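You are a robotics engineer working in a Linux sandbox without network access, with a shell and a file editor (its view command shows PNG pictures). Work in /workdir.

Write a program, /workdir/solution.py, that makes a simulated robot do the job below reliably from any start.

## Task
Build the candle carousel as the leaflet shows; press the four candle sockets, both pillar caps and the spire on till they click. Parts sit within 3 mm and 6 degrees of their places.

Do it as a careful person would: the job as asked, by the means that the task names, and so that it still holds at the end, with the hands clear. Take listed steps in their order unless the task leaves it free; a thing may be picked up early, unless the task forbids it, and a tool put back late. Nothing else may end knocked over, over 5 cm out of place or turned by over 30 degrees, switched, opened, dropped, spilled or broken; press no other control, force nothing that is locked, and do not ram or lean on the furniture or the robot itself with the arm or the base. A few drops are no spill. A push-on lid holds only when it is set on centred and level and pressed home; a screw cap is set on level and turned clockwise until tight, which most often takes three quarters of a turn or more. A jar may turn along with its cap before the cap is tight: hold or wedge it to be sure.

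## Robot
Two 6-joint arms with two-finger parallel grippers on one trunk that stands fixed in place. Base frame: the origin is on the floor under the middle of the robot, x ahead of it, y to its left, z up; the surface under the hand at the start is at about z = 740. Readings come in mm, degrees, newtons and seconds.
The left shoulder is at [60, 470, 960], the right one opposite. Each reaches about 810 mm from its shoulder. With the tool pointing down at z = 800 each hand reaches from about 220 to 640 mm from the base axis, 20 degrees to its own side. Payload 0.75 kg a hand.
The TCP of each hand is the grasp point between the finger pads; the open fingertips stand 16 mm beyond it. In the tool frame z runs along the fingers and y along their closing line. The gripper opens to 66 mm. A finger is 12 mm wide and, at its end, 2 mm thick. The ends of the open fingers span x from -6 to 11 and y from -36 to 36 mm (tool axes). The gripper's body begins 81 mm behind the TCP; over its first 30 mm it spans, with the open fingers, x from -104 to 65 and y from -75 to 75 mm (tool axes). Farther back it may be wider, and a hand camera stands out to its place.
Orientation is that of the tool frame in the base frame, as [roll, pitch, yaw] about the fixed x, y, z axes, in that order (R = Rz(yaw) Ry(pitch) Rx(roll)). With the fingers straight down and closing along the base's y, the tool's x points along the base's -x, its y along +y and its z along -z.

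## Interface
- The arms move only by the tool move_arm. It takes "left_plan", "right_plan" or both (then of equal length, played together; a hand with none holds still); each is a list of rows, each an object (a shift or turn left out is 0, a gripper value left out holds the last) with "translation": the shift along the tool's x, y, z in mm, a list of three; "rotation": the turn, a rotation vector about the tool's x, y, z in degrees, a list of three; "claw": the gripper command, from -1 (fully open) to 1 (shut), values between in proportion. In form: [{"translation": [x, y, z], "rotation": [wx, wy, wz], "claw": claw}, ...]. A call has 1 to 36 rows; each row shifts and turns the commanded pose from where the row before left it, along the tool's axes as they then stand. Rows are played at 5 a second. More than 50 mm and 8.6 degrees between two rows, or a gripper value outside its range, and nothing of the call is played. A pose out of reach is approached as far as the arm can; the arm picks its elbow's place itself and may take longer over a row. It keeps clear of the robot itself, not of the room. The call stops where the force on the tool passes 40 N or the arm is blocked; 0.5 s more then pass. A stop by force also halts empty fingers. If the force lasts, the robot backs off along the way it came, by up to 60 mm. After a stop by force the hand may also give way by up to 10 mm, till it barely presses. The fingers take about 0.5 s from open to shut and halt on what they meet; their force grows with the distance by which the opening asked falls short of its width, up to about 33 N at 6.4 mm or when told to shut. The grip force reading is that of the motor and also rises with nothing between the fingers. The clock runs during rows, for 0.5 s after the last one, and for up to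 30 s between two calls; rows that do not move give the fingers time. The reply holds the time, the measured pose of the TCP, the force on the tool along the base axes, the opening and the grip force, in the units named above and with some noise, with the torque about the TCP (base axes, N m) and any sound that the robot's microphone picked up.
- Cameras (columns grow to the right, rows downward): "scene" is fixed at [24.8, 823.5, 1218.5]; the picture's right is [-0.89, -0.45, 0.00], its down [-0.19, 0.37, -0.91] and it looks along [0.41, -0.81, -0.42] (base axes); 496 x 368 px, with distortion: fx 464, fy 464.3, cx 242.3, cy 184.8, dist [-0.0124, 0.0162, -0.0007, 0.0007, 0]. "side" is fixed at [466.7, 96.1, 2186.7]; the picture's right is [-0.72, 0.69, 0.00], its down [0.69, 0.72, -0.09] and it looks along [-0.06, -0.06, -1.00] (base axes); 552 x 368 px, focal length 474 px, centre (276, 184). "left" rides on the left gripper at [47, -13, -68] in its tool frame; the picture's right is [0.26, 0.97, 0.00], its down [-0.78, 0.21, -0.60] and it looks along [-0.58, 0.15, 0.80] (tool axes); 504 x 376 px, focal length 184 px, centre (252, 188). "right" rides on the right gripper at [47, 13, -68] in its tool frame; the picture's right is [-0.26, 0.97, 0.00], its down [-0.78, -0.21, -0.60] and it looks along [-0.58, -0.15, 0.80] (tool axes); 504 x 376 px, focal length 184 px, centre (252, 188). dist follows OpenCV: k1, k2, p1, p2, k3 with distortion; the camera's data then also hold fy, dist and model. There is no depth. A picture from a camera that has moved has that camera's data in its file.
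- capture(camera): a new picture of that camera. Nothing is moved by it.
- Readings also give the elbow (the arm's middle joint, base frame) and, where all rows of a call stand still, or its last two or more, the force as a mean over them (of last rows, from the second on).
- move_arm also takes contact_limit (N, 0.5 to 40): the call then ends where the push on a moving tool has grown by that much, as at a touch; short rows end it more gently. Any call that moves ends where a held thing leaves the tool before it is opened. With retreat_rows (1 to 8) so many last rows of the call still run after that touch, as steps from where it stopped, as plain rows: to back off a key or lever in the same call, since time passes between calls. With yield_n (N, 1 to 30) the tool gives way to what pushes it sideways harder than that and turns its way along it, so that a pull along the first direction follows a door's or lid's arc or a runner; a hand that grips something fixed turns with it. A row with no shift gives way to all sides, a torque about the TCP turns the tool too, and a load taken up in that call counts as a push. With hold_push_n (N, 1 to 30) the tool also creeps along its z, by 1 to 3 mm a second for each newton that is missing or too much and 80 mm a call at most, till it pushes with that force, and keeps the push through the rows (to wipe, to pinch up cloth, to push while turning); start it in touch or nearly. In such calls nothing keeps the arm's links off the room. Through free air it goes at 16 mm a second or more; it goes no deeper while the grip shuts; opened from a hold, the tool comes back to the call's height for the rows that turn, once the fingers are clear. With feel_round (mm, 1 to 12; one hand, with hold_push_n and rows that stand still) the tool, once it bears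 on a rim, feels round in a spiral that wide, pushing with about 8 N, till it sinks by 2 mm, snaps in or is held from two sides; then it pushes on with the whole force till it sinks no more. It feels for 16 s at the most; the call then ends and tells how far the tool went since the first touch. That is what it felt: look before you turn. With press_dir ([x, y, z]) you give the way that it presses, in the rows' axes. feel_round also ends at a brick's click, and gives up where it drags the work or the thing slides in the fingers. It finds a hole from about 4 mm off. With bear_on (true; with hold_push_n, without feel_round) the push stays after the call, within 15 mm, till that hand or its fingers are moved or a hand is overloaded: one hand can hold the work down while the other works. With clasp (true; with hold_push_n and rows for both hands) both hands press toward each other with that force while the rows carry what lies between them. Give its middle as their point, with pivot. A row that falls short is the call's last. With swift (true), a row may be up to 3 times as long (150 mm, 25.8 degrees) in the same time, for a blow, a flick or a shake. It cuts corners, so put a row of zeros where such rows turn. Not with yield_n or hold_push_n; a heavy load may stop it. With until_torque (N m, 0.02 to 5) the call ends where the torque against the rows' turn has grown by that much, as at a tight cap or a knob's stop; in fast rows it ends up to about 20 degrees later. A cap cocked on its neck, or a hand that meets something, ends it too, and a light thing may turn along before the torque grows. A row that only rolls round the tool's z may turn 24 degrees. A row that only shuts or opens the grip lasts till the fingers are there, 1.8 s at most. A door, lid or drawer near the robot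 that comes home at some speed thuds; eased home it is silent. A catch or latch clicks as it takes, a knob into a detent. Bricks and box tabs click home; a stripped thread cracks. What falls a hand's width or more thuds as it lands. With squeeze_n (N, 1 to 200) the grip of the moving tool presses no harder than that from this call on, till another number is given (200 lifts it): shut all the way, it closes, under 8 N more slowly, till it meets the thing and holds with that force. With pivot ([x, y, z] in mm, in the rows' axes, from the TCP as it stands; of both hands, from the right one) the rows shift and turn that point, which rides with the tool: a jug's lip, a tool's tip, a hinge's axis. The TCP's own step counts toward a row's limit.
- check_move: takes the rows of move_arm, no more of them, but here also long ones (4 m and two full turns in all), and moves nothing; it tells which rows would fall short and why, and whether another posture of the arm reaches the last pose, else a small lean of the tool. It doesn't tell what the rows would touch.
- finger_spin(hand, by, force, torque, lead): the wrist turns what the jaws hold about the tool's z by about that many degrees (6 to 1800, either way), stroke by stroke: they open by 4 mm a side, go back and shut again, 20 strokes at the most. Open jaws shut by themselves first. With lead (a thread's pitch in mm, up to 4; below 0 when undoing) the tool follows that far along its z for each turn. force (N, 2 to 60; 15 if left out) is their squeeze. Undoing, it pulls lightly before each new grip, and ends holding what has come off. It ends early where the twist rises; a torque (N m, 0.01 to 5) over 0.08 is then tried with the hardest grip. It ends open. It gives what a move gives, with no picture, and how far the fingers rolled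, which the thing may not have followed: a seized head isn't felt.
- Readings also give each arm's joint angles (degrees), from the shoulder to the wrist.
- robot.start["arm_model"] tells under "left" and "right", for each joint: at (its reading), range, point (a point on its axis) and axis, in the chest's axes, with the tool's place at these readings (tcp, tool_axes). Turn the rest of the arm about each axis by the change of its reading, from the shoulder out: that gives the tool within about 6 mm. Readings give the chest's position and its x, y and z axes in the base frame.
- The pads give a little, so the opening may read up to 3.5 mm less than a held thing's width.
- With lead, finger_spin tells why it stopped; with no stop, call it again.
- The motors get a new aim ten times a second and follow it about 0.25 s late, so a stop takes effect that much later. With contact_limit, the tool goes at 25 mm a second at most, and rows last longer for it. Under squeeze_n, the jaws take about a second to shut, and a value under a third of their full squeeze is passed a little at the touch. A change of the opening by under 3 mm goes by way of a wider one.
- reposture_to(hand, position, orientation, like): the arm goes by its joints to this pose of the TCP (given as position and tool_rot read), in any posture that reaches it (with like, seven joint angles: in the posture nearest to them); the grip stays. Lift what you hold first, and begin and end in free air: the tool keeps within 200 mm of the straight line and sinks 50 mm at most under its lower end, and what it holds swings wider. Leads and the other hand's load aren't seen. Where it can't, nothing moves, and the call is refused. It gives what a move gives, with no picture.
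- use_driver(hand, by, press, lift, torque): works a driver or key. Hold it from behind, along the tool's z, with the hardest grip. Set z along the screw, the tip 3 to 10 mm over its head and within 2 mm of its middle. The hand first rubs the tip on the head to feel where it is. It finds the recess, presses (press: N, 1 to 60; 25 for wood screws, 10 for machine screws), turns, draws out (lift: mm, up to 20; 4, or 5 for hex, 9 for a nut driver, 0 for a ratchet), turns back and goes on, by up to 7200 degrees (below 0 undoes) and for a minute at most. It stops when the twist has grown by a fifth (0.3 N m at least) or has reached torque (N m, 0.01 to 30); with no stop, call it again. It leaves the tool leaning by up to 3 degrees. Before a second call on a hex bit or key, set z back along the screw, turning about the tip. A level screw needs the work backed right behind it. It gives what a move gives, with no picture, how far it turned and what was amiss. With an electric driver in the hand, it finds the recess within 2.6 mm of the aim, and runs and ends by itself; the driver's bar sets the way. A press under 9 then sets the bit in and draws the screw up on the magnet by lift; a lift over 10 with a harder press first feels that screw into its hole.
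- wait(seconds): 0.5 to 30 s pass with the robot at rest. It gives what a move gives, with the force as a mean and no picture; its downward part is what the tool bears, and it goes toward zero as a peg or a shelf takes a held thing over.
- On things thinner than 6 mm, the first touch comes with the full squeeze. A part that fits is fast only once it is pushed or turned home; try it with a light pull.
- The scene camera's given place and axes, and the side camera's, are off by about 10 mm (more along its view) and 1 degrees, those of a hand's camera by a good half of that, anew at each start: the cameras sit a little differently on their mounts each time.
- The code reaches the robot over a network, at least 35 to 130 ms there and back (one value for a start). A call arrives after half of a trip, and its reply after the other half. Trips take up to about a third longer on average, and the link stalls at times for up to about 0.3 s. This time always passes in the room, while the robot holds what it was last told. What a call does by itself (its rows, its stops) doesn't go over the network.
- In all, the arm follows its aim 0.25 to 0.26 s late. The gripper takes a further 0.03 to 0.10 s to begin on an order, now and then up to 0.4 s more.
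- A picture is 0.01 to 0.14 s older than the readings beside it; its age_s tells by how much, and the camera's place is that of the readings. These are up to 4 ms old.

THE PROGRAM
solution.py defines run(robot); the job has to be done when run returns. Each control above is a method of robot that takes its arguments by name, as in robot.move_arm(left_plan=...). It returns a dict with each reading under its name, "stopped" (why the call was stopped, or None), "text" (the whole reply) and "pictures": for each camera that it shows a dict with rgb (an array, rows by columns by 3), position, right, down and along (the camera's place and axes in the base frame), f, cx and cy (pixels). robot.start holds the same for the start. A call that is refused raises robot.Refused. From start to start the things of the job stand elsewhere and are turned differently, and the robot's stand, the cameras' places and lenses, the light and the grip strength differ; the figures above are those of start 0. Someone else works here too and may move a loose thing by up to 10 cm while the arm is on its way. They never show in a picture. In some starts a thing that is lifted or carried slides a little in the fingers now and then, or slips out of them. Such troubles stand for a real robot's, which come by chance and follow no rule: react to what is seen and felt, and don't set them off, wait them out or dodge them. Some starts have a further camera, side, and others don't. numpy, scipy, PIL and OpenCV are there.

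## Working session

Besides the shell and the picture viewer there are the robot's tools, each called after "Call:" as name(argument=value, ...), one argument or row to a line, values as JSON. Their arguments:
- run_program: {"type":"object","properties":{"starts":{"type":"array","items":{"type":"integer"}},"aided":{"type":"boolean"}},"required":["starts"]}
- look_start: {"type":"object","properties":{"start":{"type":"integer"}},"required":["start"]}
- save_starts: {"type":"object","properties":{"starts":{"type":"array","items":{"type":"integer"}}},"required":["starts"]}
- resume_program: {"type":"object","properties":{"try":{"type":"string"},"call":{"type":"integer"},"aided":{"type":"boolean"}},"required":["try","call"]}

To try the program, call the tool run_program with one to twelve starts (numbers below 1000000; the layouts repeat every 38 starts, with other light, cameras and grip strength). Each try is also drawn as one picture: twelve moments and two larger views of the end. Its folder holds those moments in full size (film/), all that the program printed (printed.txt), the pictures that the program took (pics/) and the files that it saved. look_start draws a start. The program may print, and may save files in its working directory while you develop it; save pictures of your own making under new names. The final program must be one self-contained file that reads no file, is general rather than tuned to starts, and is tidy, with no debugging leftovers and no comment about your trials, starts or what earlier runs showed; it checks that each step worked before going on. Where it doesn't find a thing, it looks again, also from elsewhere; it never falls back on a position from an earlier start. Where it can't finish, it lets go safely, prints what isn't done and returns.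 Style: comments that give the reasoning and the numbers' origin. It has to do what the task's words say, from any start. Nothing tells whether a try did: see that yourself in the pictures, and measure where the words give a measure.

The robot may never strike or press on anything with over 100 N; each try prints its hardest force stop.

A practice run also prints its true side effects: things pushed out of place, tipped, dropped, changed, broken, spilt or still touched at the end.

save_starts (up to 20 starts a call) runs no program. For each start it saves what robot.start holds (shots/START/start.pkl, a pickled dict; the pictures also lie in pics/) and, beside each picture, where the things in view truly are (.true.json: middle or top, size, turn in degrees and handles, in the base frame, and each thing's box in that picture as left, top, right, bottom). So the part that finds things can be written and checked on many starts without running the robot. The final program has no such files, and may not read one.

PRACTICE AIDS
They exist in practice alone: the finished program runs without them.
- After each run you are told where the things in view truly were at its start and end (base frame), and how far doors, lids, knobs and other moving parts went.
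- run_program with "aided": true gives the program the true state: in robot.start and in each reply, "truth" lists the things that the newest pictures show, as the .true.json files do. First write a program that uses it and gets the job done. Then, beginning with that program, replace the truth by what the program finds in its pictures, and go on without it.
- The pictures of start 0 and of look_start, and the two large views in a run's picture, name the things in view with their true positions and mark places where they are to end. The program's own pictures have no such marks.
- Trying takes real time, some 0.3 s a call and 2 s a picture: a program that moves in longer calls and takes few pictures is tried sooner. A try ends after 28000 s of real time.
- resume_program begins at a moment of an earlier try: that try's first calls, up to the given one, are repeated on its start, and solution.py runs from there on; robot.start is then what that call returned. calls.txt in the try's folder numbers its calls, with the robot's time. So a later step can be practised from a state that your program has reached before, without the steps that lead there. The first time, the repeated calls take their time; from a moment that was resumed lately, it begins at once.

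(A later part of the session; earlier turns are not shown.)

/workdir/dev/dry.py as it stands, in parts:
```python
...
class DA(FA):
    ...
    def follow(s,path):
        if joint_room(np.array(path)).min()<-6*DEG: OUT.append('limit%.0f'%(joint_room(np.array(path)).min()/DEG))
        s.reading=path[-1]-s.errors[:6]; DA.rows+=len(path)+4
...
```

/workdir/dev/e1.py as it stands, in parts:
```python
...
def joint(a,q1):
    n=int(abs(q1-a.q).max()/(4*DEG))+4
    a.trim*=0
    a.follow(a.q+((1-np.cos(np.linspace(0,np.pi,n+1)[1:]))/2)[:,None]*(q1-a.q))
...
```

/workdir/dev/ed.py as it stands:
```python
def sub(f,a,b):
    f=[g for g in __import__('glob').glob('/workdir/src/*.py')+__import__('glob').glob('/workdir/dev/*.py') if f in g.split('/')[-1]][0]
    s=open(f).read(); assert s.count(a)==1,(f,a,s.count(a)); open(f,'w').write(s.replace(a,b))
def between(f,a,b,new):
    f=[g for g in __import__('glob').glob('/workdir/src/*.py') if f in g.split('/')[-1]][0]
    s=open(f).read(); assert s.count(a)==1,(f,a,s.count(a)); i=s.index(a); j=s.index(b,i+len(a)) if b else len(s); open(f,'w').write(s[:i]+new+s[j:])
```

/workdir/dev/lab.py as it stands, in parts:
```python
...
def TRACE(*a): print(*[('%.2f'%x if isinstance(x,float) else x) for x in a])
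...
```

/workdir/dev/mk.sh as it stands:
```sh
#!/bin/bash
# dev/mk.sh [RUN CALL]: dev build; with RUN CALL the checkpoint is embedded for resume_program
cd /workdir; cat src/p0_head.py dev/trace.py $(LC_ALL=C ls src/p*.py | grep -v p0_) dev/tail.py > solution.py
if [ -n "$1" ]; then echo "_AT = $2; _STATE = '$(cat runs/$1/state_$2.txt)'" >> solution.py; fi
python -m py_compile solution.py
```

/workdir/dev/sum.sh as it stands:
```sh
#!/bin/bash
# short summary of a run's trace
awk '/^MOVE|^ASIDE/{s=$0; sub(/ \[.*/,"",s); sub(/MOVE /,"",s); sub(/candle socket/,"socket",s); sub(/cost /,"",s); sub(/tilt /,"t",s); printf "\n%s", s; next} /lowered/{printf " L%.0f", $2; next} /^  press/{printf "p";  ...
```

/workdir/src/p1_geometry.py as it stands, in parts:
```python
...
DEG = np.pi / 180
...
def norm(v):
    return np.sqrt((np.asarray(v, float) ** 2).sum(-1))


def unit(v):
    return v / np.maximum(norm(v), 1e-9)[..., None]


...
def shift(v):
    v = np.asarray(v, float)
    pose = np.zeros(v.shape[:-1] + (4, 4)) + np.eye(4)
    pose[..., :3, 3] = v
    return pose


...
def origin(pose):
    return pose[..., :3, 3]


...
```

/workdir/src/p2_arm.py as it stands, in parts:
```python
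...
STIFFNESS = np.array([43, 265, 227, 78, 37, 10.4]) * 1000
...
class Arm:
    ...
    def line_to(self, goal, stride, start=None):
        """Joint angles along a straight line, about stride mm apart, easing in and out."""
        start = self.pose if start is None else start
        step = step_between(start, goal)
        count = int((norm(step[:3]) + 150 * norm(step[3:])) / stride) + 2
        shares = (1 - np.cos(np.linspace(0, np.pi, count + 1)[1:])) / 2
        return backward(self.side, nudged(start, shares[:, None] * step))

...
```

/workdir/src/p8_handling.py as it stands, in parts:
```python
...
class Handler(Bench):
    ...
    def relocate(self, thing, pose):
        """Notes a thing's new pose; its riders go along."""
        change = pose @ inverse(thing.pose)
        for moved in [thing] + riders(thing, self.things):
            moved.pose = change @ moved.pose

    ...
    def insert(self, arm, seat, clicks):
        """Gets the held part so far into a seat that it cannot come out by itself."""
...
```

```bash
cd /workdir && for r in 76 78 79 81 90 96 101 109; do grep "STATION\|  leg\|DRAWN" runs/016_start$r/trace.txt | tr '\n' ' '; echo; done
```

```text
STATION [444.3 21.4 740.0] [404.0 20.0 740.0] -2.58 STATION [444.5 21.4 740.3] [404.0 20.0 740.0] -2.58   leg [7.6 2.7 4.2] 1.65 9.98   leg [13.6 5.1 5.5] 4.61 10.96   leg [18.3 6.3 5.5] 7.65 10.50 DRAWN [416.9 25.7 740.2] -2.62 
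STATION [562.4 -94.7 740.0] [452.0 -44.0 740.0] -90.95   leg [10.7 -8.2 4.3] 1.77 10.88   leg [17.2 -13.9 6.1] 5.38 11.84   leg [22.1 -16.1 6.6] 8.00 9.77   leg [25.2 -15.2 6.8] 8.00 10.53   leg [27.2 -15.8 7.0] 8.00 10.42   leg [26.1 -13.4 6.8] 8.00 9.88 DRAWN [473.4 -53.8 739.8] -93.95 
STATION [487.2 12.3 740.0] [452.0 4.0 740.0] 76.78   leg [8.0 4.7 3.6] 1.14 10.32   leg [13.9 8.2 5.2] 3.89 9.75   leg [21.1 11.0 5.4] 6.74 9.48 DRAWN [467.8 12.2 739.9] 76.96 
STATION [544.5 67.8 740.0] [444.0 -4.0 740.0] -84.57   leg [11.5 9.5 3.3] 0.81 12.00   leg [17.1 13.9 4.8] 3.06 9.81   leg [19.9 14.9 5.3] 5.87 9.37   leg [23.7 15.0 5.0] 8.00 7.75   leg [27.3 16.0 5.2] 8.00 7.72   leg [28.6 16.2 5.4] 8.00 5.97 DRAWN [468.3 6.4 739.3] -85.52 
STATION [478.4 30.2 740.0] [460.0 12.0 740.0] -89.60   leg [11.7 11.4 1.8] 0.00 12.86   leg [18.2 14.9 2.9] 0.39 9.39 DRAWN [474.0 20.6 739.6] -89.36 
STATION [436.1 83.0 740.0] [412.0 28.0 740.0] -17.20   leg [8.9 8.8 2.4] 0.00 13.12   leg [15.0 12.5 2.3] 0.00 11.29   leg [18.0 13.0 3.4] 0.87 9.63   leg [19.8 13.7 3.3] 1.65 12.31 DRAWN [429.3 31.4 739.8] -18.56 
STATION [614.3 88.4 740.0] [460.0 4.0 740.0] 8.47   leg [12.0 10.4 4.7] 2.19 11.53   leg [19.2 17.3 6.3] 6.04 10.31   leg [24.6 20.9 7.3] 8.00 10.12   leg [30.0 23.8 7.7] 8.00 10.51   leg [28.9 20.7 8.0] 8.00 8.61   leg [32.6 20.7 8.3] 8.00 9.19   leg [31.2 18.8 8.5] 8.00 9.78 DRAWN [489.9 18.4 740.1] 7.69 
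STATION [489.0 -17.3 740.0] [412.0 -20.0 740.0] -88.46   leg [9.2 -4.4 5.5] 3.04 10.09   leg [15.0 -6.7 6.6] 7.09 9.38   leg [20.4 -6.4 6.3] 8.00 9.80   leg [20.1 -5.2 6.3] 8.00 8.97 DRAWN [427.0 -24.3 739.7] -88.39 
```

```bash
cd /workdir && cat > tmp/e.py <<'EOF'
import sys; sys.path.insert(0,'/workdir/dev')
from ed import *
between('p9','        # In short legs, as','        self.relocate(self.base, shift((origin(arm.pose - start)','''        # The fingers have 5 mm of play in the hole. The load bends the arm, so each short leg
        # is aimed ahead by what the joints lacked on the legs before, up to 4 N m a joint.
        start, way, lead = arm.pose, (station - origin(self.base.pose)) * [1, 1, 0], np.zeros(6)
        ends = shift(np.linspace(0 * way, way + 7 * unit(way), int(norm(way) / 25) + 4)) @ start
        for before, after in zip(ends, ends[1:]):
            path = arm.line_to(after, 5, before)
            arm.follow(path + lead)
            lead = np.clip(lead + 0.8 * (path[-1] - arm.q), -4000 / STIFFNESS, 4000 / STIFFNESS)
            TRACE("  leg", origin(arm.pose - after), lead / DEG, arm.force)
''')
EOF
python tmp/e.py; python dev/dry.py syn_20 & python dev/dry.py syn_25; wait; dev/mk.sh
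```

```text
25 (612,89)->(460,4) y9 aside:tre2 aside:spi2 aside:cap2 socL5 socL3 socL3 socL2 busR2 turR2 treR4 turn120/120 treR4 turn120/120 treR4 pilR4 pilR4 canL2~ canR4 canL9 canL2 canL2 barR3 capL3 capL2 fanL2 spiL2 | cpu 19 rows 1085s
20 (434,87)->(420,4) y-17 aside:tre7 aside:bar2 socL4 socL3 socL3 socL3 busR2 turR1 treL4 treR4 treR5 pilR2 pilR2 canL4~ canR1 canL3 canL5 canL2 barR2~ barR7 capR2 capR44 fanL2 spiR2 | cpu 22 rows 1044s
```

Call:
run_program(
  starts=[116,119,134,150,125,118,140,130,129,144,138,123],
  aided=true,
)

```text
start 116: the program ran to its end; ended at 1864 s after 1108 calls; force stops 0; side effects: none; picture: runs/017_start116/film.png
truly, at the start (base frame, mm): carousel base middle [566.0, -95.0, 749.0], turned -91.0 degrees; red candle middle [461.0, 276.0, 780.0], turned -92.0 degrees; red candle middle [459.0, 220.0, 780.0], turned -92.0 degrees; red candle middle [457.0, 164.0, 780.0], turned -92.0 degrees; red candle middle [455.0, 108.0, 780.0], turned -92.0 degrees; spindle bush middle [505.0, -250.0, 750.0], turned 78.0 degrees; turntable middle [651.0, -415.0, 844.0], turned -95.0 degrees; wooden tree middle [705.0, -117.0, 766.0], turned 93.0 degrees; wooden tree middle [547.0, -266.0, 766.0], turned -10.0 degrees; wooden tree middle [532.0, -417.0, 766.0], turned -80.0 degrees; pillar middle [663.0, -270.0, 818.0], turned -95.0 degrees; pillar middle [658.0, -325.0, 818.0], turned -95.0 degrees; cross bar middle [429.0, -305.0, 745.0], turned -100.0 degrees; carousel fan middle [640.0, 193.0, 756.0], turned -85.0 degrees; candle socket middle [405.0, 278.0, 763.0], turned -92.0 degrees; candle socket middle [403.0, 222.0, 763.0], turned -92.0 degrees
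truly, at the end (base frame, mm): carousel base middle [455.0, -41.0, 749.0], turned -94.0 degrees; red candle middle [402.0, 19.0, 798.0], turned -80.0 degrees; red candle middle [515.0, 12.0, 798.0], turned -100.0 degrees; red candle middle [394.0, -95.0, 798.0], turned -50.0 degrees; red candle middle [509.0, -102.0, 798.0], turned -20.0 degrees; spindle bush middle [455.0, -41.0, 758.0], turned 48.0 degrees; turntable middle [455.0, -41.0, 852.0], turned 84.0 degrees; wooden tree middle [437.0, -66.0, 800.0], turned 153.0 degrees; wooden tree middle [486.0, -44.0, 800.0], turned 70.0 degrees; wooden tree middle [442.0, -13.0, 800.0], turned -44.0 degrees; pillar middle [459.0, 31.0, 819.0], turned -91.0 degrees; pillar middle [450.0, -113.0, 819.0], turned -72.0 degrees; cross bar middle [455.0, -41.0, 880.0], turned -93.0 degrees; carousel fan middle [455.0, -41.0, 924.0], turned -92.0 degrees; candle socket middle [402.0, 19.0, 763.0], turned -102.0 degrees; candle socket middle [515.0, 12.0, 763.0], turned -61.0 degrees

start 119: the program ran to its end; ended at 1778 s after 1007 calls; force stops 0; side effects: none; picture: runs/017_start119/film.png
truly, at the start (base frame, mm): carousel base middle [549.0, 61.0, 749.0], turned -85.0 degrees; red candle middle [389.0, 407.0, 780.0], turned -81.0 degrees; red candle middle [398.0, 352.0, 780.0], turned -81.0 degrees; red candle middle [406.0, 297.0, 780.0], turned -81.0 degrees; red candle middle [415.0, 241.0, 780.0], turned -81.0 degrees; spindle bush middle [459.0, -215.0, 750.0], turned 148.0 degrees; turntable middle [583.0, -276.0, 844.0], turned -93.0 degrees; wooden tree middle [568.0, -389.0, 766.0], turned 141.0 degrees; wooden tree middle [329.0, 51.0, 766.0], turned 1.0 degrees; wooden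 tree middle [375.0, -317.0, 766.0], turned -57.0 degrees; pillar middle [591.0, -132.0, 818.0], turned -93.0 degrees; pillar middle [588.0, -187.0, 818.0], turned -93.0 degrees; cross bar middle [393.0, -56.0, 745.0], turned 84.0 degrees; carousel fan middle [624.0, 327.0, 756.0], turned 132.0 degrees; candle socket middle [334.0, 398.0, 763.0], turned -81.0 degrees; candle socket middle [342.0, 343.0, 763.0], turned -81.0 degrees
truly, at the end (base frame, mm): carousel base middle [447.0, -12.0, 749.0], turned -85.0 degrees; red candle middle [386.0, 39.0, 798.0], turned -121.0 degrees; red candle middle [499.0, 49.0, 798.0], turned -81.0 degrees; red candle middle [395.0, -75.0, 798.0], turned -30.0 degrees; red candle middle [509.0, -64.0, 798.0], turned 9.0 degrees; spindle bush middle [447.0, -12.0, 758.0], turned 168.0 degrees; turntable middle [448.0, -13.0, 852.0], turned -68.0 degrees; wooden tree middle [419.0, -24.0, 800.0], turned 95.0 degrees; wooden tree middle [458.0, 9.0, 800.0], turned 32.0 degrees; wooden tree middle [472.0, -31.0, 800.0], turned -87.0 degrees; pillar middle [453.0, -84.0, 819.0], turned -79.0 degrees; pillar middle [441.0, 59.0, 819.0], turned -132.0 degrees; cross bar middle [447.0, -12.0, 880.0], turned 95.0 degrees; carousel fan middle [448.0, -13.0, 924.0], turned 124.0 degrees; candle socket middle [385.0, 39.0, 763.0], turned -125.0 degrees; candle socket middle [499.0, 49.0, 763.0], turned -168.0 degrees

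start 134: the program ran to its end; ended at 1729 s after 994 calls; force stops 0; side effects: none; picture: runs/017_start134/film.png
truly, at the start (base frame, mm): carousel base middle [434.0, 87.0, 749.0], turned -17.0 degrees; red candle middle [409.0, 473.0, 780.0], turned -88.0 degrees; red candle middle [411.0, 417.0, 780.0], turned -88.0 degrees; red candle middle [414.0, 361.0, 780.0], turned -88.0 degrees; red candle middle [416.0, 305.0, 780.0], turned -88.0 degrees; spindle bush middle [521.0, -336.0, 750.0], turned 28.0 degrees; turntable middle [608.0, -245.0, 844.0], turned -90.0 degrees; wooden tree middle [606.0, -13.0, 766.0], turned 51.0 degrees; wooden tree middle [631.0, 114.0, 766.0], turned 20.0 degrees; wooden tree middle [433.0, -278.0, 766.0], turned 104.0 degrees; pillar middle [608.0, -100.0, 818.0], turned -90.0 degrees; pillar middle [608.0, -155.0, 818.0], turned -90.0 degrees; cross bar middle [428.0, -141.0, 745.0], turned -135.0 degrees; carousel fan middle [554.0, 356.0, 756.0], turned -102.0 degrees; candle socket middle [353.0, 471.0, 763.0], turned -88.0 degrees; candle socket middle [355.0, 415.0, 763.0], turned -88.0 degrees
truly, at the end (base frame, mm): carousel base middle [419.0, 19.0, 749.0], turned -19.0 degrees; red candle middle [384.0, 92.0, 798.0], turned 150.0 degrees; red candle middle [346.0, -16.0, 798.0], turned -19.0 degrees; red candle middle [492.0, 54.0, 798.0], turned 152.0 degrees; red candle middle [455.0, -54.0, 798.0], turned -162.0 degrees; spindle bush middle [419.0, 20.0, 758.0], turned 61.0 degrees; turntable middle [419.0, 20.0, 852.0], turned -50.0 degrees; wooden tree middle [395.0, 0.0, 800.0], turned 63.0 degrees; wooden tree middle [413.0, 50.0, 800.0], turned -13.0 degrees; wooden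 tree middle [448.0, 10.0, 800.0], turned 96.0 degrees; pillar middle [351.0, 43.0, 819.0], turned -62.0 degrees; pillar middle [487.0, -5.0, 819.0], turned -50.0 degrees; cross bar middle [419.0, 19.0, 880.0], turned -20.0 degrees; carousel fan middle [419.0, 20.0, 924.0], turned -119.0 degrees; candle socket middle [384.0, 92.0, 763.0], turned -140.0 degrees; candle socket middle [346.0, -15.0, 763.0], turned -83.0 degrees

start 150: the program ran to its end; ended at 2033 s after 1142 calls; force stops 0; side effects: none; picture: runs/017_start150/film.png
truly, at the start (base frame, mm): carousel base middle [478.0, 30.0, 749.0], turned -90.0 degrees; red candle middle [343.0, 417.0, 780.0], turned -89.0 degrees; red candle middle [344.0, 361.0, 780.0], turned -89.0 degrees; red candle middle [344.0, 305.0, 780.0], turned -89.0 degrees; red candle middle [345.0, 249.0, 780.0], turned -89.0 degrees; spindle bush middle [324.0, -31.0, 750.0], turned 16.0 degrees; turntable middle [558.0, -295.0, 844.0], turned -90.0 degrees; wooden tree middle [322.0, -112.0, 766.0], turned -160.0 degrees; wooden tree middle [619.0, 5.0, 766.0], turned 88.0 degrees; wooden tree middle [414.0, -271.0, 766.0], turned 19.0 degrees; pillar middle [558.0, -150.0, 818.0], turned -90.0 degrees; pillar middle [558.0, -205.0, 818.0], turned -90.0 degrees; cross bar middle [316.0, -284.0, 745.0], turned -93.0 degrees; carousel fan middle [497.0, 260.0, 756.0], turned 90.0 degrees; candle socket middle [287.0, 416.0, 763.0], turned -89.0 degrees; candle socket middle [288.0, 360.0, 763.0], turned -89.0 degrees
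truly, at the end (base frame, mm): carousel base middle [420.0, 2.0, 749.0], turned -89.0 degrees; red candle middle [363.0, 57.0, 798.0], turned -91.0 degrees; red candle middle [477.0, 59.0, 798.0], turned -91.0 degrees; red candle middle [365.0, -56.0, 798.0], turned 20.0 degrees; red candle middle [479.0, -53.0, 798.0], turned 20.0 degrees; spindle bush middle [421.0, 2.0, 758.0], turned 31.0 degrees; turntable middle [421.0, 2.0, 852.0], turned 100.0 degrees; wooden tree middle [410.0, -27.0, 800.0], turned -1.0 degrees; wooden tree middle [402.0, 26.0, 800.0], turned 25.0 degrees; wooden tree middle [451.0, 7.0, 800.0], turned 68.0 degrees; pillar middle [419.0, 74.0, 819.0], turned -79.0 degrees; pillar middle [422.0, -70.0, 819.0], turned -74.0 degrees; cross bar middle [420.0, 1.0, 880.0], turned 91.0 degrees; carousel fan middle [421.0, 2.0, 924.0], turned 98.0 degrees; candle socket middle [363.0, 58.0, 763.0], turned -127.0 degrees; candle socket middle [476.0, 60.0, 763.0], turned -22.0 degrees

start 125: the program ran to its end; ended at 1959 s after 1167 calls; force stops 0; side effects: none; picture: runs/017_start125/film.png
truly, at the start (base frame, mm): carousel base middle [526.0, 81.0, 749.0], turned -89.0 degrees; red candle middle [410.0, 436.0, 780.0], turned -90.0 degrees; red candle middle [410.0, 380.0, 780.0], turned -90.0 degrees; red candle middle [410.0, 324.0, 780.0], turned -90.0 degrees; red candle middle [410.0, 268.0, 780.0], turned -90.0 degrees; spindle bush middle [382.0, -241.0, 750.0], turned -32.0 degrees; turntable middle [610.0, -220.0, 844.0], turned -80.0 degrees; wooden tree middle [373.0, 185.0, 766.0], turned 16.0 degrees; wooden tree middle [448.0, -379.0, 766.0], turned 91.0 degrees; wooden tree middle [297.0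, -171.0, 766.0], turned -172.0 degrees; pillar middle [586.0, -77.0, 818.0], turned -80.0 degrees; pillar middle [595.0, -131.0, 818.0], turned -80.0 degrees; cross bar middle [357.0, -71.0, 745.0], turned -84.0 degrees; carousel fan middle [580.0, 393.0, 756.0], turned -67.0 degrees; candle socket middle [354.0, 436.0, 763.0], turned -90.0 degrees; candle socket middle [354.0, 380.0, 763.0], turned -90.0 degrees
truly, at the end (base frame, mm): carousel base middle [417.0, 17.0, 749.0], turned -92.0 degrees; red candle middle [361.0, 75.0, 797.0], turned -90.0 degrees; red candle middle [475.0, 72.0, 798.0], turned -70.0 degrees; red candle middle [359.0, -40.0, 798.0], turned -80.0 degrees; red candle middle [473.0, -40.0, 798.0], turned -12.0 degrees; spindle bush middle [417.0, 17.0, 758.0], turned -20.0 degrees; turntable middle [417.0, 17.0, 852.0], turned 101.0 degrees; wooden tree middle [396.0, 40.0, 800.0], turned 15.0 degrees; wooden tree middle [447.0, 23.0, 800.0], turned 170.0 degrees; wooden tree middle [407.0, -13.0, 800.0], turned -24.0 degrees; pillar middle [415.0, -55.0, 819.0], turned -62.0 degrees; pillar middle [419.0, 89.0, 819.0], turned -131.0 degrees; cross bar middle [417.0, 17.0, 880.0], turned -91.0 degrees; carousel fan middle [417.0, 16.0, 924.0], turned -94.0 degrees; candle socket middle [361.0, 76.0, 763.0], turned -127.0 degrees; candle socket middle [475.0, 72.0, 763.0], turned -61.0 degrees

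start 118: the program ran to its end; ended at 1196 s after 680 calls; force stops 0; side effects: none; picture: runs/017_start118/film.png
truly, at the start (base frame, mm): carousel base middle [393.0, 28.0, 749.0], turned -89.0 degrees; red candle middle [360.0, 402.0, 780.0], turned -85.0 degrees; red candle middle [364.0, 347.0, 780.0], turned -85.0 degrees; red candle middle [369.0, 291.0, 780.0], turned -85.0 degrees; red candle middle [374.0, 235.0, 780.0], turned -85.0 degrees; spindle bush middle [684.0, -284.0, 750.0], turned -10.0 degrees; turntable middle [543.0, -291.0, 844.0], turned -89.0 degrees; wooden tree middle [394.0, -136.0, 766.0], turned 96.0 degrees; wooden tree middle [710.0, -208.0, 766.0], turned 169.0 degrees; wooden tree middle [582.0, 1.0, 766.0], turned 9.0 degrees; pillar middle [542.0, -146.0, 818.0], turned -89.0 degrees; pillar middle [542.0, -201.0, 818.0], turned -89.0 degrees; cross bar middle [333.0, -294.0, 745.0], turned 130.0 degrees; carousel fan middle [535.0, 391.0, 756.0], turned -172.0 degrees; candle socket middle [304.0, 398.0, 763.0], turned -85.0 degrees; candle socket middle [308.0, 342.0, 763.0], turned -85.0 degrees
truly, at the end (base frame, mm): carousel base middle [391.0, 29.0, 749.0], turned -88.0 degrees; red candle middle [363.0, 401.0, 780.0], turned -85.0 degrees; red candle middle [368.0, 346.0, 780.0], turned -85.0 degrees; red candle middle [373.0, 290.0, 780.0], turned -85.0 degrees; red candle middle [378.0, 234.0, 780.0], turned -85.0 degrees; spindle bush middle [391.0, 29.0, 758.0], turned 66.0 degrees; turntable middle [391.0, 29.0, 852.0], turned 95.0 degrees; wooden tree middle [382.0, 0.0, 801.0], turned -148.0 degrees; wooden tree middle [381.0, 52.0, 801.0], turned 40.0 degrees; wooden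 tree middle [418.0, 29.0, 801.0], turned -84.0 degrees; pillar middle [542.0, -146.0, 818.0], turned -89.0 degrees; pillar middle [542.0, -201.0, 818.0], turned -89.0 degrees; cross bar middle [333.0, -294.0, 745.0], turned 130.0 degrees; carousel fan middle [535.0, 391.0, 756.0], turned -172.0 degrees; candle socket middle [332.0, 85.0, 763.0], turned -122.0 degrees; candle socket middle [446.0, 88.0, 764.0], turned -100.0 degrees
Not finished (a tree is out of reach). Still to be fitted: 1 x tree, 2 x pillar, 4 x candle, 1 x cross bar, 2 x pillar cap, 1 x fan, 1 x spire

start 140: the program ran to its end; ended at 1111 s after 614 calls; force stops 0; side effects: none; picture: runs/017_start140/film.png
truly, at the start (base frame, mm): carousel base middle [546.0, -67.0, 749.0], turned -90.0 degrees; red candle middle [403.0, 247.0, 780.0], turned -92.0 degrees; red candle middle [401.0, 191.0, 780.0], turned -92.0 degrees; red candle middle [399.0, 135.0, 780.0], turned -92.0 degrees; red candle middle [396.0, 79.0, 780.0], turned -92.0 degrees; spindle bush middle [480.0, -476.0, 750.0], turned -119.0 degrees; turntable middle [556.0, -379.0, 844.0], turned -87.0 degrees; wooden tree middle [327.0, -67.0, 766.0], turned -85.0 degrees; wooden tree middle [413.0, -414.0, 766.0], turned -153.0 degrees; wooden tree middle [271.0, -397.0, 766.0], turned 76.0 degrees; pillar middle [550.0, -234.0, 818.0], turned -87.0 degrees; pillar middle [552.0, -289.0, 818.0], turned -87.0 degrees; cross bar middle [373.0, -279.0, 745.0], turned -151.0 degrees; carousel fan middle [558.0, 170.0, 756.0], turned 19.0 degrees; candle socket middle [347.0, 250.0, 763.0], turned -92.0 degrees; candle socket middle [345.0, 194.0, 763.0], turned -92.0 degrees
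truly, at the end (base frame, mm): carousel base middle [354.0, -66.0, 749.0], turned -93.0 degrees; red candle middle [404.0, 247.0, 780.0], turned -92.0 degrees; red candle middle [401.0, 191.0, 780.0], turned -92.0 degrees; red candle middle [399.0, 135.0, 780.0], turned -92.0 degrees; red candle middle [396.0, 79.0, 780.0], turned -92.0 degrees; spindle bush middle [354.0, -66.0, 758.0], turned -76.0 degrees; turntable middle [354.0, -67.0, 852.0], turned -130.0 degrees; wooden tree middle [348.0, -93.0, 801.0], turned -173.0 degrees; wooden tree middle [413.0, -414.0, 766.0], turned -153.0 degrees; wooden tree middle [271.0, -397.0, 766.0], turned 76.0 degrees; pillar middle [550.0, -234.0, 818.0], turned -88.0 degrees; pillar middle [552.0, -289.0, 818.0], turned -88.0 degrees; cross bar middle [373.0, -279.0, 745.0], turned -151.0 degrees; carousel fan middle [558.0, 170.0, 756.0], turned 19.0 degrees; candle socket middle [300.0, -7.0, 764.0], turned -147.0 degrees; candle socket middle [414.0, -13.0, 763.0], turned -103.0 degrees
Not finished (a step keeps going wrong). Still to be fitted: 3 x tree, 2 x pillar, 4 x candle, 1 x cross bar, 2 x pillar cap, 1 x fan, 1 x spire

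start 130: the program ran to its end; ended at 1849 s after 1110 calls; force stops 0; side effects: none; picture: runs/017_start130/film.png
truly, at the start (base frame, mm): carousel base middle [531.0, 51.0, 749.0], turned 3.0 degrees; red candle middle [344.0, 453.0, 780.0], turned -80.0 degrees; red candle middle [353.0, 398.0, 780.0], turned -80.0 degrees; red candle middle [363.0, 342.0, 780.0], turned -80.0 degrees; red candle middle [372.0, 287.0, 780.0], turned -80.0 degrees; spindle bush middle [491.0, -361.0, 750.0], turned 169.0 degrees; turntable middle [548.0, -273.0, 844.0], turned -88.0 degrees; wooden tree middle [291.0, 114.0, 766.0], turned -87.0 degrees; wooden tree middle [363.0, -91.0, 766.0], turned -54.0 degrees; wooden tree middle [313.0, 2.0, 766.0], turned -112.0 degrees; pillar middle [542.0, -128.0, 818.0], turned -88.0 degrees; pillar middle [544.0, -183.0, 818.0], turned -88.0 degrees; cross bar middle [396.0, -244.0, 745.0], turned -149.0 degrees; carousel fan middle [584.0, 415.0, 756.0], turned -134.0 degrees; candle socket middle [289.0, 443.0, 763.0], turned -80.0 degrees; candle socket middle [298.0, 388.0, 763.0], turned -80.0 degrees
truly, at the end (base frame, mm): carousel base middle [382.0, 1.0, 749.0], turned 1.0 degrees; red candle middle [324.0, 56.0, 798.0], turned -160.0 degrees; red candle middle [438.0, 59.0, 798.0], turned -90.0 degrees; red candle middle [327.0, -58.0, 798.0], turned 29.0 degrees; red candle middle [440.0, -54.0, 798.0], turned -46.0 degrees; spindle bush middle [382.0, 1.0, 758.0], turned -139.0 degrees; turntable middle [382.0, 0.0, 852.0], turned -48.0 degrees; wooden tree middle [359.0, -20.0, 800.0], turned -168.0 degrees; wooden tree middle [412.0, -9.0, 800.0], turned 77.0 degrees; wooden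 tree middle [376.0, 31.0, 800.0], turned -68.0 degrees; pillar middle [310.0, -1.0, 819.0], turned -51.0 degrees; pillar middle [454.0, 2.0, 819.0], turned -40.0 degrees; cross bar middle [382.0, 1.0, 880.0], turned -179.0 degrees; carousel fan middle [382.0, 0.0, 924.0], turned -173.0 degrees; candle socket middle [324.0, 57.0, 763.0], turned -133.0 degrees; candle socket middle [438.0, 59.0, 763.0], turned -111.0 degrees

start 129: the program ran to its end; ended at 1756 s after 1061 calls; force stops 0; side effects: none; picture: runs/017_start129/film.png
truly, at the start (base frame, mm): carousel base middle [446.0, 80.0, 749.0], turned -98.0 degrees; red candle middle [334.0, 459.0, 780.0], turned -87.0 degrees; red candle middle [337.0, 403.0, 780.0], turned -87.0 degrees; red candle middle [340.0, 347.0, 780.0], turned -87.0 degrees; red candle middle [343.0, 291.0, 780.0], turned -87.0 degrees; spindle bush middle [427.0, -116.0, 750.0], turned -169.0 degrees; turntable middle [508.0, -245.0, 844.0], turned -90.0 degrees; wooden tree middle [270.0, 104.0, 766.0], turned -124.0 degrees; wooden tree middle [296.0, -209.0, 766.0], turned -166.0 degrees; wooden tree middle [619.0, -221.0, 766.0], turned 52.0 degrees; pillar middle [508.0, -100.0, 818.0], turned -90.0 degrees; pillar middle [508.0, -155.0, 818.0], turned -90.0 degrees; cross bar middle [258.0, -31.0, 745.0], turned 106.0 degrees; carousel fan middle [476.0, 367.0, 756.0], turned -94.0 degrees; candle socket middle [278.0, 456.0, 763.0], turned -87.0 degrees; candle socket middle [281.0, 400.0, 763.0], turned -87.0 degrees
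truly, at the end (base frame, mm): carousel base middle [383.0, 22.0, 749.0], turned -101.0 degrees; red candle middle [338.0, 89.0, 798.0], turned -111.0 degrees; red candle middle [317.0, -23.0, 798.0], turned -91.0 degrees; red candle middle [450.0, 68.0, 798.0], turned -67.0 degrees; red candle middle [430.0, -41.0, 798.0], turned -2.0 degrees; spindle bush middle [384.0, 22.0, 758.0], turned -123.0 degrees; turntable middle [383.0, 22.0, 852.0], turned -27.0 degrees; wooden tree middle [367.0, 48.0, 800.0], turned -38.0 degrees; wooden tree middle [369.0, -6.0, 800.0], turned 142.0 degrees; wooden tree middle [414.0, 24.0, 800.0], turned 126.0 degrees; pillar middle [397.0, 93.0, 819.0], turned -157.0 degrees; pillar middle [370.0, -49.0, 819.0], turned -67.0 degrees; cross bar middle [383.0, 22.0, 880.0], turned 79.0 degrees; carousel fan middle [383.0, 22.0, 924.0], turned -136.0 degrees; candle socket middle [338.0, 89.0, 763.0], turned -127.0 degrees; candle socket middle [317.0, -23.0, 763.0], turned -134.0 degrees

start 144: the program ran to its end; ended at 2140 s after 1199 calls; force stops 0; side effects: none; picture: runs/017_start144/film.png
truly, at the start (base frame, mm): carousel base middle [529.0, 161.0, 749.0], turned -178.0 degrees; red candle middle [379.0, 392.0, 780.0], turned -98.0 degrees; red candle middle [371.0, 337.0, 780.0], turned -98.0 degrees; red candle middle [363.0, 281.0, 780.0], turned -98.0 degrees; red candle middle [356.0, 226.0, 780.0], turned -98.0 degrees; spindle bush middle [450.0, -259.0, 750.0], turned -158.0 degrees; turntable middle [573.0, -184.0, 844.0], turned -87.0 degrees; wooden tree middle [435.0, -88.0, 766.0], turned 124.0 degrees; wooden tree middle [555.0, -348.0, 766.0], turned 95.0 degrees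; wooden tree middle [466.0, -193.0, 766.0], turned -180.0 degrees; pillar middle [566.0, -39.0, 818.0], turned -87.0 degrees; pillar middle [568.0, -94.0, 818.0], turned -87.0 degrees; cross bar middle [297.0, -177.0, 745.0], turned 97.0 degrees; carousel fan middle [591.0, 388.0, 756.0], turned -12.0 degrees; candle socket middle [323.0, 400.0, 763.0], turned -98.0 degrees; candle socket middle [316.0, 345.0, 763.0], turned -98.0 degrees
truly, at the end (base frame, mm): carousel base middle [374.0, 25.0, 749.0], turned 177.0 degrees; red candle middle [320.0, 86.0, 798.0], turned -160.0 degrees; red candle middle [434.0, 79.0, 798.0], turned -109.0 degrees; red candle middle [315.0, -28.0, 798.0], turned -12.0 degrees; red candle middle [428.0, -35.0, 798.0], turned -9.0 degrees; spindle bush middle [374.0, 25.0, 758.0], turned -84.0 degrees; turntable middle [374.0, 25.0, 852.0], turned 80.0 degrees; wooden tree middle [404.0, 20.0, 800.0], turned -126.0 degrees; wooden tree middle [363.0, 54.0, 800.0], turned -2.0 degrees; wooden tree middle [354.0, 1.0, 800.0], turned 171.0 degrees; pillar middle [302.0, 29.0, 819.0], turned -47.0 degrees; pillar middle [445.0, 21.0, 819.0], turned -35.0 degrees; cross bar middle [374.0, 25.0, 880.0], turned 177.0 degrees; carousel fan middle [374.0, 25.0, 924.0], turned -49.0 degrees; candle socket middle [320.0, 85.0, 763.0], turned -136.0 degrees; candle socket middle [434.0, 79.0, 763.0], turned -125.0 degrees

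start 138: the program ran to its end; ended at 1870 s after 1064 calls; force stops 0; side effects: none; picture: runs/017_start138/film.png
truly, at the start (base frame, mm): carousel base middle [518.0, 32.0, 749.0], turned 80.0 degrees; red candle middle [350.0, 350.0, 780.0], turned -91.0 degrees; red candle middle [349.0, 294.0, 780.0], turned -91.0 degrees; red candle middle [348.0, 238.0, 780.0], turned -91.0 degrees; red candle middle [346.0, 182.0, 780.0], turned -91.0 degrees; spindle bush middle [339.0, -204.0, 750.0], turned -133.0 degrees; turntable middle [558.0, -345.0, 844.0], turned -90.0 degrees; wooden tree middle [483.0, -122.0, 766.0], turned -30.0 degrees; wooden tree middle [421.0, -261.0, 766.0], turned -19.0 degrees; wooden tree middle [656.0, -178.0, 766.0], turned -108.0 degrees; pillar middle [558.0, -200.0, 818.0], turned -90.0 degrees; pillar middle [558.0, -255.0, 818.0], turned -90.0 degrees; cross bar middle [326.0, -18.0, 745.0], turned -79.0 degrees; carousel fan middle [562.0, 295.0, 756.0], turned 95.0 degrees; candle socket middle [294.0, 352.0, 763.0], turned -91.0 degrees; candle socket middle [293.0, 296.0, 763.0], turned -91.0 degrees
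truly, at the end (base frame, mm): carousel base middle [386.0, 3.0, 749.0], turned 85.0 degrees; red candle middle [334.0, 64.0, 798.0], turned -90.0 degrees; red candle middle [448.0, 53.0, 798.0], turned -60.0 degrees; red candle middle [324.0, -50.0, 798.0], turned -80.0 degrees; red candle middle [437.0, -59.0, 798.0], turned -49.0 degrees; spindle bush middle [386.0, 3.0, 758.0], turned -133.0 degrees; turntable middle [386.0, 3.0, 852.0], turned 74.0 degrees; wooden tree middle [416.0, -5.0, 800.0], turned -162.0 degrees; wooden tree middle [378.0, 33.0, 800.0], turned 97.0 degrees; wooden tree middle [364.0, -18.0, 800.0], turned -94.0 degrees; pillar middle [379.0, -69.0, 819.0], turned -60.0 degrees; pillar middle [393.0, 75.0, 819.0], turned -37.0 degrees; cross bar middle [386.0, 3.0, 880.0], turned -96.0 degrees; carousel fan middle [386.0, 3.0, 924.0], turned 70.0 degrees; candle socket middle [335.0, 65.0, 763.0], turned -120.0 degrees; candle socket middle [448.0, 54.0, 763.0], turned -38.0 degrees

start 123: the program ran to its end; ended at 1695 s after 1029 calls; force stops 0; side effects: none; picture: runs/017_start123/film.png
truly, at the start (base frame, mm): carousel base middle [480.0, -7.0, 749.0], turned -87.0 degrees; red candle middle [394.0, 366.0, 780.0], turned -99.0 degrees; red candle middle [385.0, 311.0, 780.0], turned -99.0 degrees; red candle middle [376.0, 256.0, 780.0], turned -99.0 degrees; red candle middle [367.0, 200.0, 780.0], turned -99.0 degrees; spindle bush middle [341.0, -335.0, 750.0], turned -82.0 degrees; turntable middle [570.0, -345.0, 844.0], turned -87.0 degrees; wooden tree middle [280.0, -218.0, 766.0], turned -75.0 degrees; wooden tree middle [643.0, 77.0, 766.0], turned 152.0 degrees; wooden tree middle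 [444.0, -267.0, 766.0], turned 56.0 degrees; pillar middle [563.0, -200.0, 818.0], turned -87.0 degrees; pillar middle [565.0, -255.0, 818.0], turned -87.0 degrees; cross bar middle [303.0, 17.0, 745.0], turned -80.0 degrees; carousel fan middle [544.0, 294.0, 756.0], turned 164.0 degrees; candle socket middle [339.0, 375.0, 763.0], turned -99.0 degrees; candle socket middle [330.0, 320.0, 763.0], turned -99.0 degrees
truly, at the end (base frame, mm): carousel base middle [442.0, -2.0, 749.0], turned -87.0 degrees; red candle middle [382.0, 51.0, 798.0], turned -70.0 degrees; red candle middle [496.0, 58.0, 798.0], turned -90.0 degrees; red candle middle [389.0, -63.0, 798.0], turned -42.0 degrees; red candle middle [503.0, -55.0, 798.0], turned -71.0 degrees; spindle bush middle [442.0, -2.0, 758.0], turned -135.0 degrees; turntable middle [443.0, -2.0, 852.0], turned -58.0 degrees; wooden tree middle [470.0, -17.0, 800.0], turned -124.0 degrees; wooden tree middle [442.0, 29.0, 800.0], turned 91.0 degrees; wooden tree middle [416.0, -18.0, 800.0], turned -30.0 degrees; pillar middle [438.0, 70.0, 819.0], turned -58.0 degrees; pillar middle [446.0, -74.0, 819.0], turned -57.0 degrees; cross bar middle [442.0, -2.0, 880.0], turned -87.0 degrees; carousel fan middle [443.0, -2.0, 924.0], turned 179.0 degrees; candle socket middle [382.0, 52.0, 763.0], turned -128.0 degrees; candle socket middle [496.0, 58.0, 763.0], turned -53.0 degrees
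```

```bash
cd /workdir; dev/sum.sh 017_start118 | cut -c1-200; dev/sum.sh 017_start140 | cut -c1-200; for r in 116 119 134 150 125 130 129 144 138 123; do echo "== $r snaps $(grep -c 'HEARD.*snap' runs/017_start$r/trace.txt)"; grep "TROUBLE\|STOPPED\|REFUSED\|FOUND\|thud\|pop" runs/017_start$r/trace.txt | cut -c1-120; done
```

```text
  !#25 STATION [391.4 29.3 740.0] [391.4 29.3 740.0] 90.91
socket left 3.39 t22.. L-1. s L5pppppppp..pppppppp.ppppppp snapp. #45 [0.4 -1.2 0.4] 3.90 z [750 776 tilt 0
socket left 3.06 t12. snap L7p. #51 [-0.4 0.4 0.9] 2.97 z [750 776 tilt 0
socket left 2.90 t0. s snap L8p. #57 [-0.2 0.2 0.6] 2.15 z [750 777 tilt 2
socket left 2.98 t0. s snap L8p. #63 [-0.1 -0.1 0.3] 0.25 z [750 776 tilt 0
bush right 2.40 t30.. L10. #71 [0.6 0.1 0.1] 0.37 z [748 768 tilt 0
turntable right 1.22 t22. L-1.. L11. #81 [-0.2 0.3 -0.2] 0.27 z [757 948 tilt 0
tree left 4.13 t40. L7. #87 [-0.1 0.2 0.3] 0.22 z [774 826 tilt 0
tree right 4.44 t43. L12.. #95 [-0.8 4.4 -8 4.58 False  z [771 831 tilt 15
  !#95 TROUBLE the tree is not where it was
  !#99 TURN 148.32 2.50 left 12
  !#101 TURN 26.49 0.61 left 3
tree left 7.17 t43
  !#105 TROUBLE the tree is not where it was
tree left 11.45 t55.. L7. #117 [0.2 -0.2 -0.1] 0.80 z [774 826 tilt 0
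tree left 4.71 t43. L11.. #125 [3.2 3.7 -1.9] 6.99 False  z [772 830 tilt 13
  !#125 TROUBLE the tree is not where it was
  !#129 TROUBLE a tree is out of reach
  !#129 TROUBLE a tree is out of reach
  !#129 TROUBLE a tree is out of reach

  !#24 STATION [555.0 -67.8 740.0] [364.0 -68.0 740.0] -90.27
ASIDE tree right 1.88 L-1
ASIDE spire right 1.96 L3
ASIDE pillar cap left 2.14 L2 L7
  !#33 DRAWN [362.1 -66.6 740.3] -93.67
socket right 2.38 t22. snap L8p. #39 [-0.3 -0.2 0.3] 2.23 z [750 776 tilt 0
socket left 3.23 t22. L5p snappp. #45 [-0.0 -0.0 -0.1] 0.09 z [750 776 tilt 0
socket left 2.48 t12. s snap L9p. #51 [-0.1 0.1 -0 0.49 z [750 776 tilt 0
socket left 2.40 t12. s L6 snappp. #57 [-0.0 0.2 0.7] 3.14 z [750 778 tilt 3
bush right 1.74 t12. L11. #63 [0.4 0.0 -0.2] 0.65 z [748 768 tilt 0
turntable right 1.02 t22. L11. #69 [0.0 0.3 -0.2] 0.10 z [757 948 tilt 0
tree right 4.64 t43. L10.. #77 [5.1 -2.7 -4.7] 2.54 False  z [770 831 tilt 20
  !#77 TROUBLE the tree is not where it was
  !#81 TURN -114.09 0.93 right 11
tree right 8.09 t40
  !#84 TROUBLE the tree is not where it was
tree right 9.08 t40
  !#89 TROUBLE the tree cannot be taken as planned
tree right 5.77 t30 L-1
tree right 4.16 t40. L8.. #99 [-0.7 0.3 0.8] 8.73 False  z [772 829 tilt 10
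  !#99 TROUBLE the tree is not where it was
== 116 snaps 7
TROUBLE the fingers missed the tree
TROUBLE the tree is not where it was
== 119 snaps 7
== 134 snaps 7
== 150 snaps 7
TROUBLE the candle is not where it was
== 125 snaps 7
TROUBLE the tree is not where it was
== 130 snaps 7
TROUBLE the fingers missed the tree
TROUBLE the fingers missed the tree
== 129 snaps 7
== 144 snaps 7
TROUBLE the tree is not where it was
== 138 snaps 7
TROUBLE the fingers missed the tree
TROUBLE the fingers missed the tree
== 123 snaps 8
TROUBLE the left arm did not get there: it fell short
TROUBLE the base is not where it was
  HEARD pop 187
```

```bash
cd /workdir && awk '/^MOVE tree/{c++} c==2' runs/017_start118/trace.txt | grep -v "viewpoint\|carrier" | head -44; echo; awk '/^MOVE tree/{c++} c==1' runs/017_start140/trace.txt | grep -v "viewpoint\|carrier" | head -40; grep -h -B1 "fingers missed" runs/017_*/trace.txt | grep shut
```

```text
MOVE tree right cost 4.44 tilt 43 [707.8 -208.3 738.6] [419.5 19.9 780.4] final
  travel left [380.0 470.0 1000.0] gap 12.82 miss [0.9 0.6 -0.0 -0.1 0.1 -0.0]
  travel right [651.9 -269.6 823.8] gap 28.70 miss [-0.9 1.2 -0.2 -0.1 0.2 0.2]
  #88 right
   measure tree 0.59 [-0.6 -0.5 2.0] 0.93
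  travel right [703.6 -209.4 802.2] gap 13.65 miss [-0.8 -2.6 -0.5 -0.4 0.2 -0.2]
  #89 right
   measure tree 0.61 [0.1 0.2 -0.0] 0.95
   measure tree 0.62 [0.0 -0.0 0.1] 0.96
    inch right want [0.8 0.3 -2.4] step [3.3 1.9 2.7] miss [0.2 -0.1 -0.0]
  shut 19.60 moved [1.1 -0.5 0.2]
  travel right [420.3 17.6 829.2] gap 13.35 miss [0.8 -0.7 1.0 -0.0 0.3 -0.0]
  travel left [496.4 66.4 852.0] gap 30.51 miss [-0.9 -1.0 0.7 -0.2 0.2 0.0]
  #90 right
  #91 left
   gauge 0.45 [87.5 87.2] off [-2.3 1.3 10.5] lean 0.47 [-0.3 -0.3 1.9 0.9 -0.0 1.6]
    inch right want [2.3 -1.3 0.0] step [6.2 -2.3 1.9] miss [0.0 0.7 0.8]
    inch right want [0.0 0.7 0.8] step [-1.6 1.8 0.1] miss [-0.4 0.8 0.8]
    inch right want [-0.4 0.8 0.8] step [-0.3 0.4 0.2] miss [-0.4 0.7 0.9]
    inch right want [-0.4 0.7 0.9] step [-0.2 0.2 0.5] miss [-0.5 0.7 0.9]
    inch right want [-0.5 0.7 0.9] step [-0.2 0.3 0.5] miss [-0.5 0.6 0.9]
    inch right want [-1.0 0.2 -1.7] step [-1.4 -0.7 -0.0] miss [-0.5 -0.9 -1.7]
    inch right want [-0.5 -0.9 -3.4] step [2.9 -0.2 -6.0] miss [0.5 -0.2 1.0]
    inch right want [0.5 -0.2 -1.7] step [-1.4 -1.2 0.5] miss [-0.6 -0.6 -1.8]
    inch right want [-0.6 -0.6 -3.5] step [1.3 1.5 -4.7] miss [-0.2 -0.2 0.8]
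    inch right want [-0.2 -0.2 -1.7] step [-2.2 -0.4 1.5] miss [-0.6 -0.6 -1.2]
    inch right want [-0.6 -0.6 -2.9] step [-1.1 -0.1 -2.7] miss [-0.3 -0.6 -1.7]
    inch right want [-0.3 -0.6 -3.4] step [2.4 0.4 -4.8] miss [-1.5 0.2 -1.9]
    inch right want [-1.5 0.2 -3.6] step [-1.0 1.1 -1.9] miss [-2.9 -0.1 -2.4]
    inch right want [-2.9 -0.1 -4.1] step [-3.1 -2.1 -5.2] miss [-4.9 0.8 -1.0]
  lowered 12.49 of 6 [4.9 -0.8 -12.5] False 7.40
  #92 right
  #93 left
   gauge 0.30 [88.5 90.0] off [0.4 -0.1 1.9] lean 14.15 None
  travel right [380.0 -470.0 1000.0] gap 10.26 miss [0.6 0.2 -0.6 0.2 0.0 -0.1]
  travel left [501.3 43.0 889.6] gap 33.99 miss [-0.6 -1.1 -0.1 -0.2 0.1 0.1]
  #94 right
  #95 left
   gauge 0.15 [53.3 84.3] off [-0.8 4.4 -8.0] lean 4.58 None
PLACED tree [-0.8 4.4 -8.0] 4.58 False truth [415.0, 22.0] z [771.0, 831.0] tilt 15
TROUBLE the tree is not where it was
  travel left [380.0 470.0 1000.0] gap 34.62 miss [-0.2 -0.2 -0.2 -0.1 0.2 0.1]
  travel left [384.9 68.2 1052.6] gap 45.00 miss [0.3 0.2 0.8 -0.0 0.0 0.0]
  #96 left

MOVE tree right cost 4.64 tilt 43 [449.8 -334.4 740.0] [393.6 -72.7 779.8] final
  travel right [502.8 -373.2 838.8] gap 6.18 miss [-0.9 0.3 0.2 0.3 -0.0 -0.1]
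  #70 right
   measure tree 0.60 [-1.5 -2.4 1.2] 0.91
  travel right [448.9 -340.4 802.8] gap 13.63 miss [-0.8 0.8 0.6 0.4 0.3 0.0]
  #71 right
   measure tree 0.61 [0.0 0.6 -0.1] 0.92
   measure tree 0.62 [0.0 -0.0 0.1] 0.93
    inch right want [-3.3 1.2 -4.3] step [-8.1 1.3 -4.1] miss [1.6 -0.5 0.3]
    inch right want [1.6 -0.5 0.3] step [4.4 -1.7 0.5] miss [-0.4 -0.7 -0.5]
  shut 19.50 moved [1.1 0.0 0.1]
  travel right [395.9 -75.5 828.5] gap 14.28 miss [-1.2 0.4 1.5 0.2 0.4 -0.0]
  travel left [466.8 11.8 835.6] gap 27.98 miss [-0.5 1.3 1.2 0.0 0.1 -0.1]
  #72 right
  #73 left
   gauge 0.45 [92.0 83.2] off [1.2 -0.7 10.0] lean 0.71 [0.6 -0.3 0.8 2.6 0.5 2.6]
    inch right want [-1.2 0.7 0.0] step [-0.8 1.2 1.2] miss [-0.4 0.1 -0.0]
    inch right want [-0.9 -0.3 -1.7] step [-0.4 -0.7 0.4] miss [-0.8 -0.3 -1.5]
    inch right want [-0.8 -0.3 -3.2] step [2.2 1.2 -4.0] miss [-0.0 0.1 -1.1]
    inch right want [-0.0 0.1 -2.8] step [0.1 0.3 -1.3] miss [-0.0 0.2 -0.8]
    inch right want [-0.0 0.2 -2.5] step [0.1 0.1 -1.6] miss [-0.7 -0.2 -2.4]
    inch right want [-0.7 -0.2 -4.1] step [-0.0 0.0 -1.8] miss [-0.6 -0.3 -2.0]
    inch right want [-0.6 -0.3 -3.7] step [0.4 -0.4 -1.8] miss [-0.3 0.0 -0.1]
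    inch right want [-0.3 0.0 -1.8] step [-2.1 -0.7 1.5] miss [-0.1 0.1 -1.3]
    inch right want [-0.1 0.1 -3.0] step [2.4 0.9 -4.6] miss [-2.1 -0.1 -1.8]
    inch right want [-2.1 -0.1 -3.5] step [-3.7 -0.9 -0.9] miss [-3.6 -0.2 -2.0]
    inch right want [-3.6 -0.2 -3.7] step [-0.9 -0.7 -5.8] miss [-4.2 -0.1 -2.9]
  lowered 10.09 of 6 [4.2 0.1 -10.1] False 6.89
  #74 right
  #75 left
   gauge 0.33 [85.0 84.2] off [-0.7 -0.1 2.0] lean 17.78 None
  travel right [380.0 -470.0 1000.0] gap 11.47 miss [0.7 -0.1 -1.9 -0.1 0.0 -0.1]
  travel left [485.2 2.6 844.0] gap 44.35 miss [-0.1 -2.3 1.5 -0.4 -0.0 0.2]
  #76 right
  #77 left
   gauge 0.13 [45.1 82.6] off [5.1 -2.7 -4.7] lean 2.54 None
PLACED tree [5.1 -2.7 -4.7] 2.54 False truth [390.0, -77.0] z [770.0, 831.0] tilt 20
TROUBLE the tree is not where it was
  travel left [380.0 470.0 1000.0] gap 45.00 miss [-0.7 0.1 -1.3 -0.0 0.2 0.0]
  travel left [351.8 27.6 973.9] gap 45.00 miss [-0.1 1.2 2.4 -0.3 0.2 0.2]
  shut 22.70 moved [-0.3 0.2 -1.9]
  shut 22.80 moved [-0.7 -0.2 -1.2]
  shut 24.50 moved [-0.3 0.3 -2.2]
  shut 14.30 moved [1.5 6.3 10.3]
  shut 24.20 moved [0.0 -0.1 -4.9]
```

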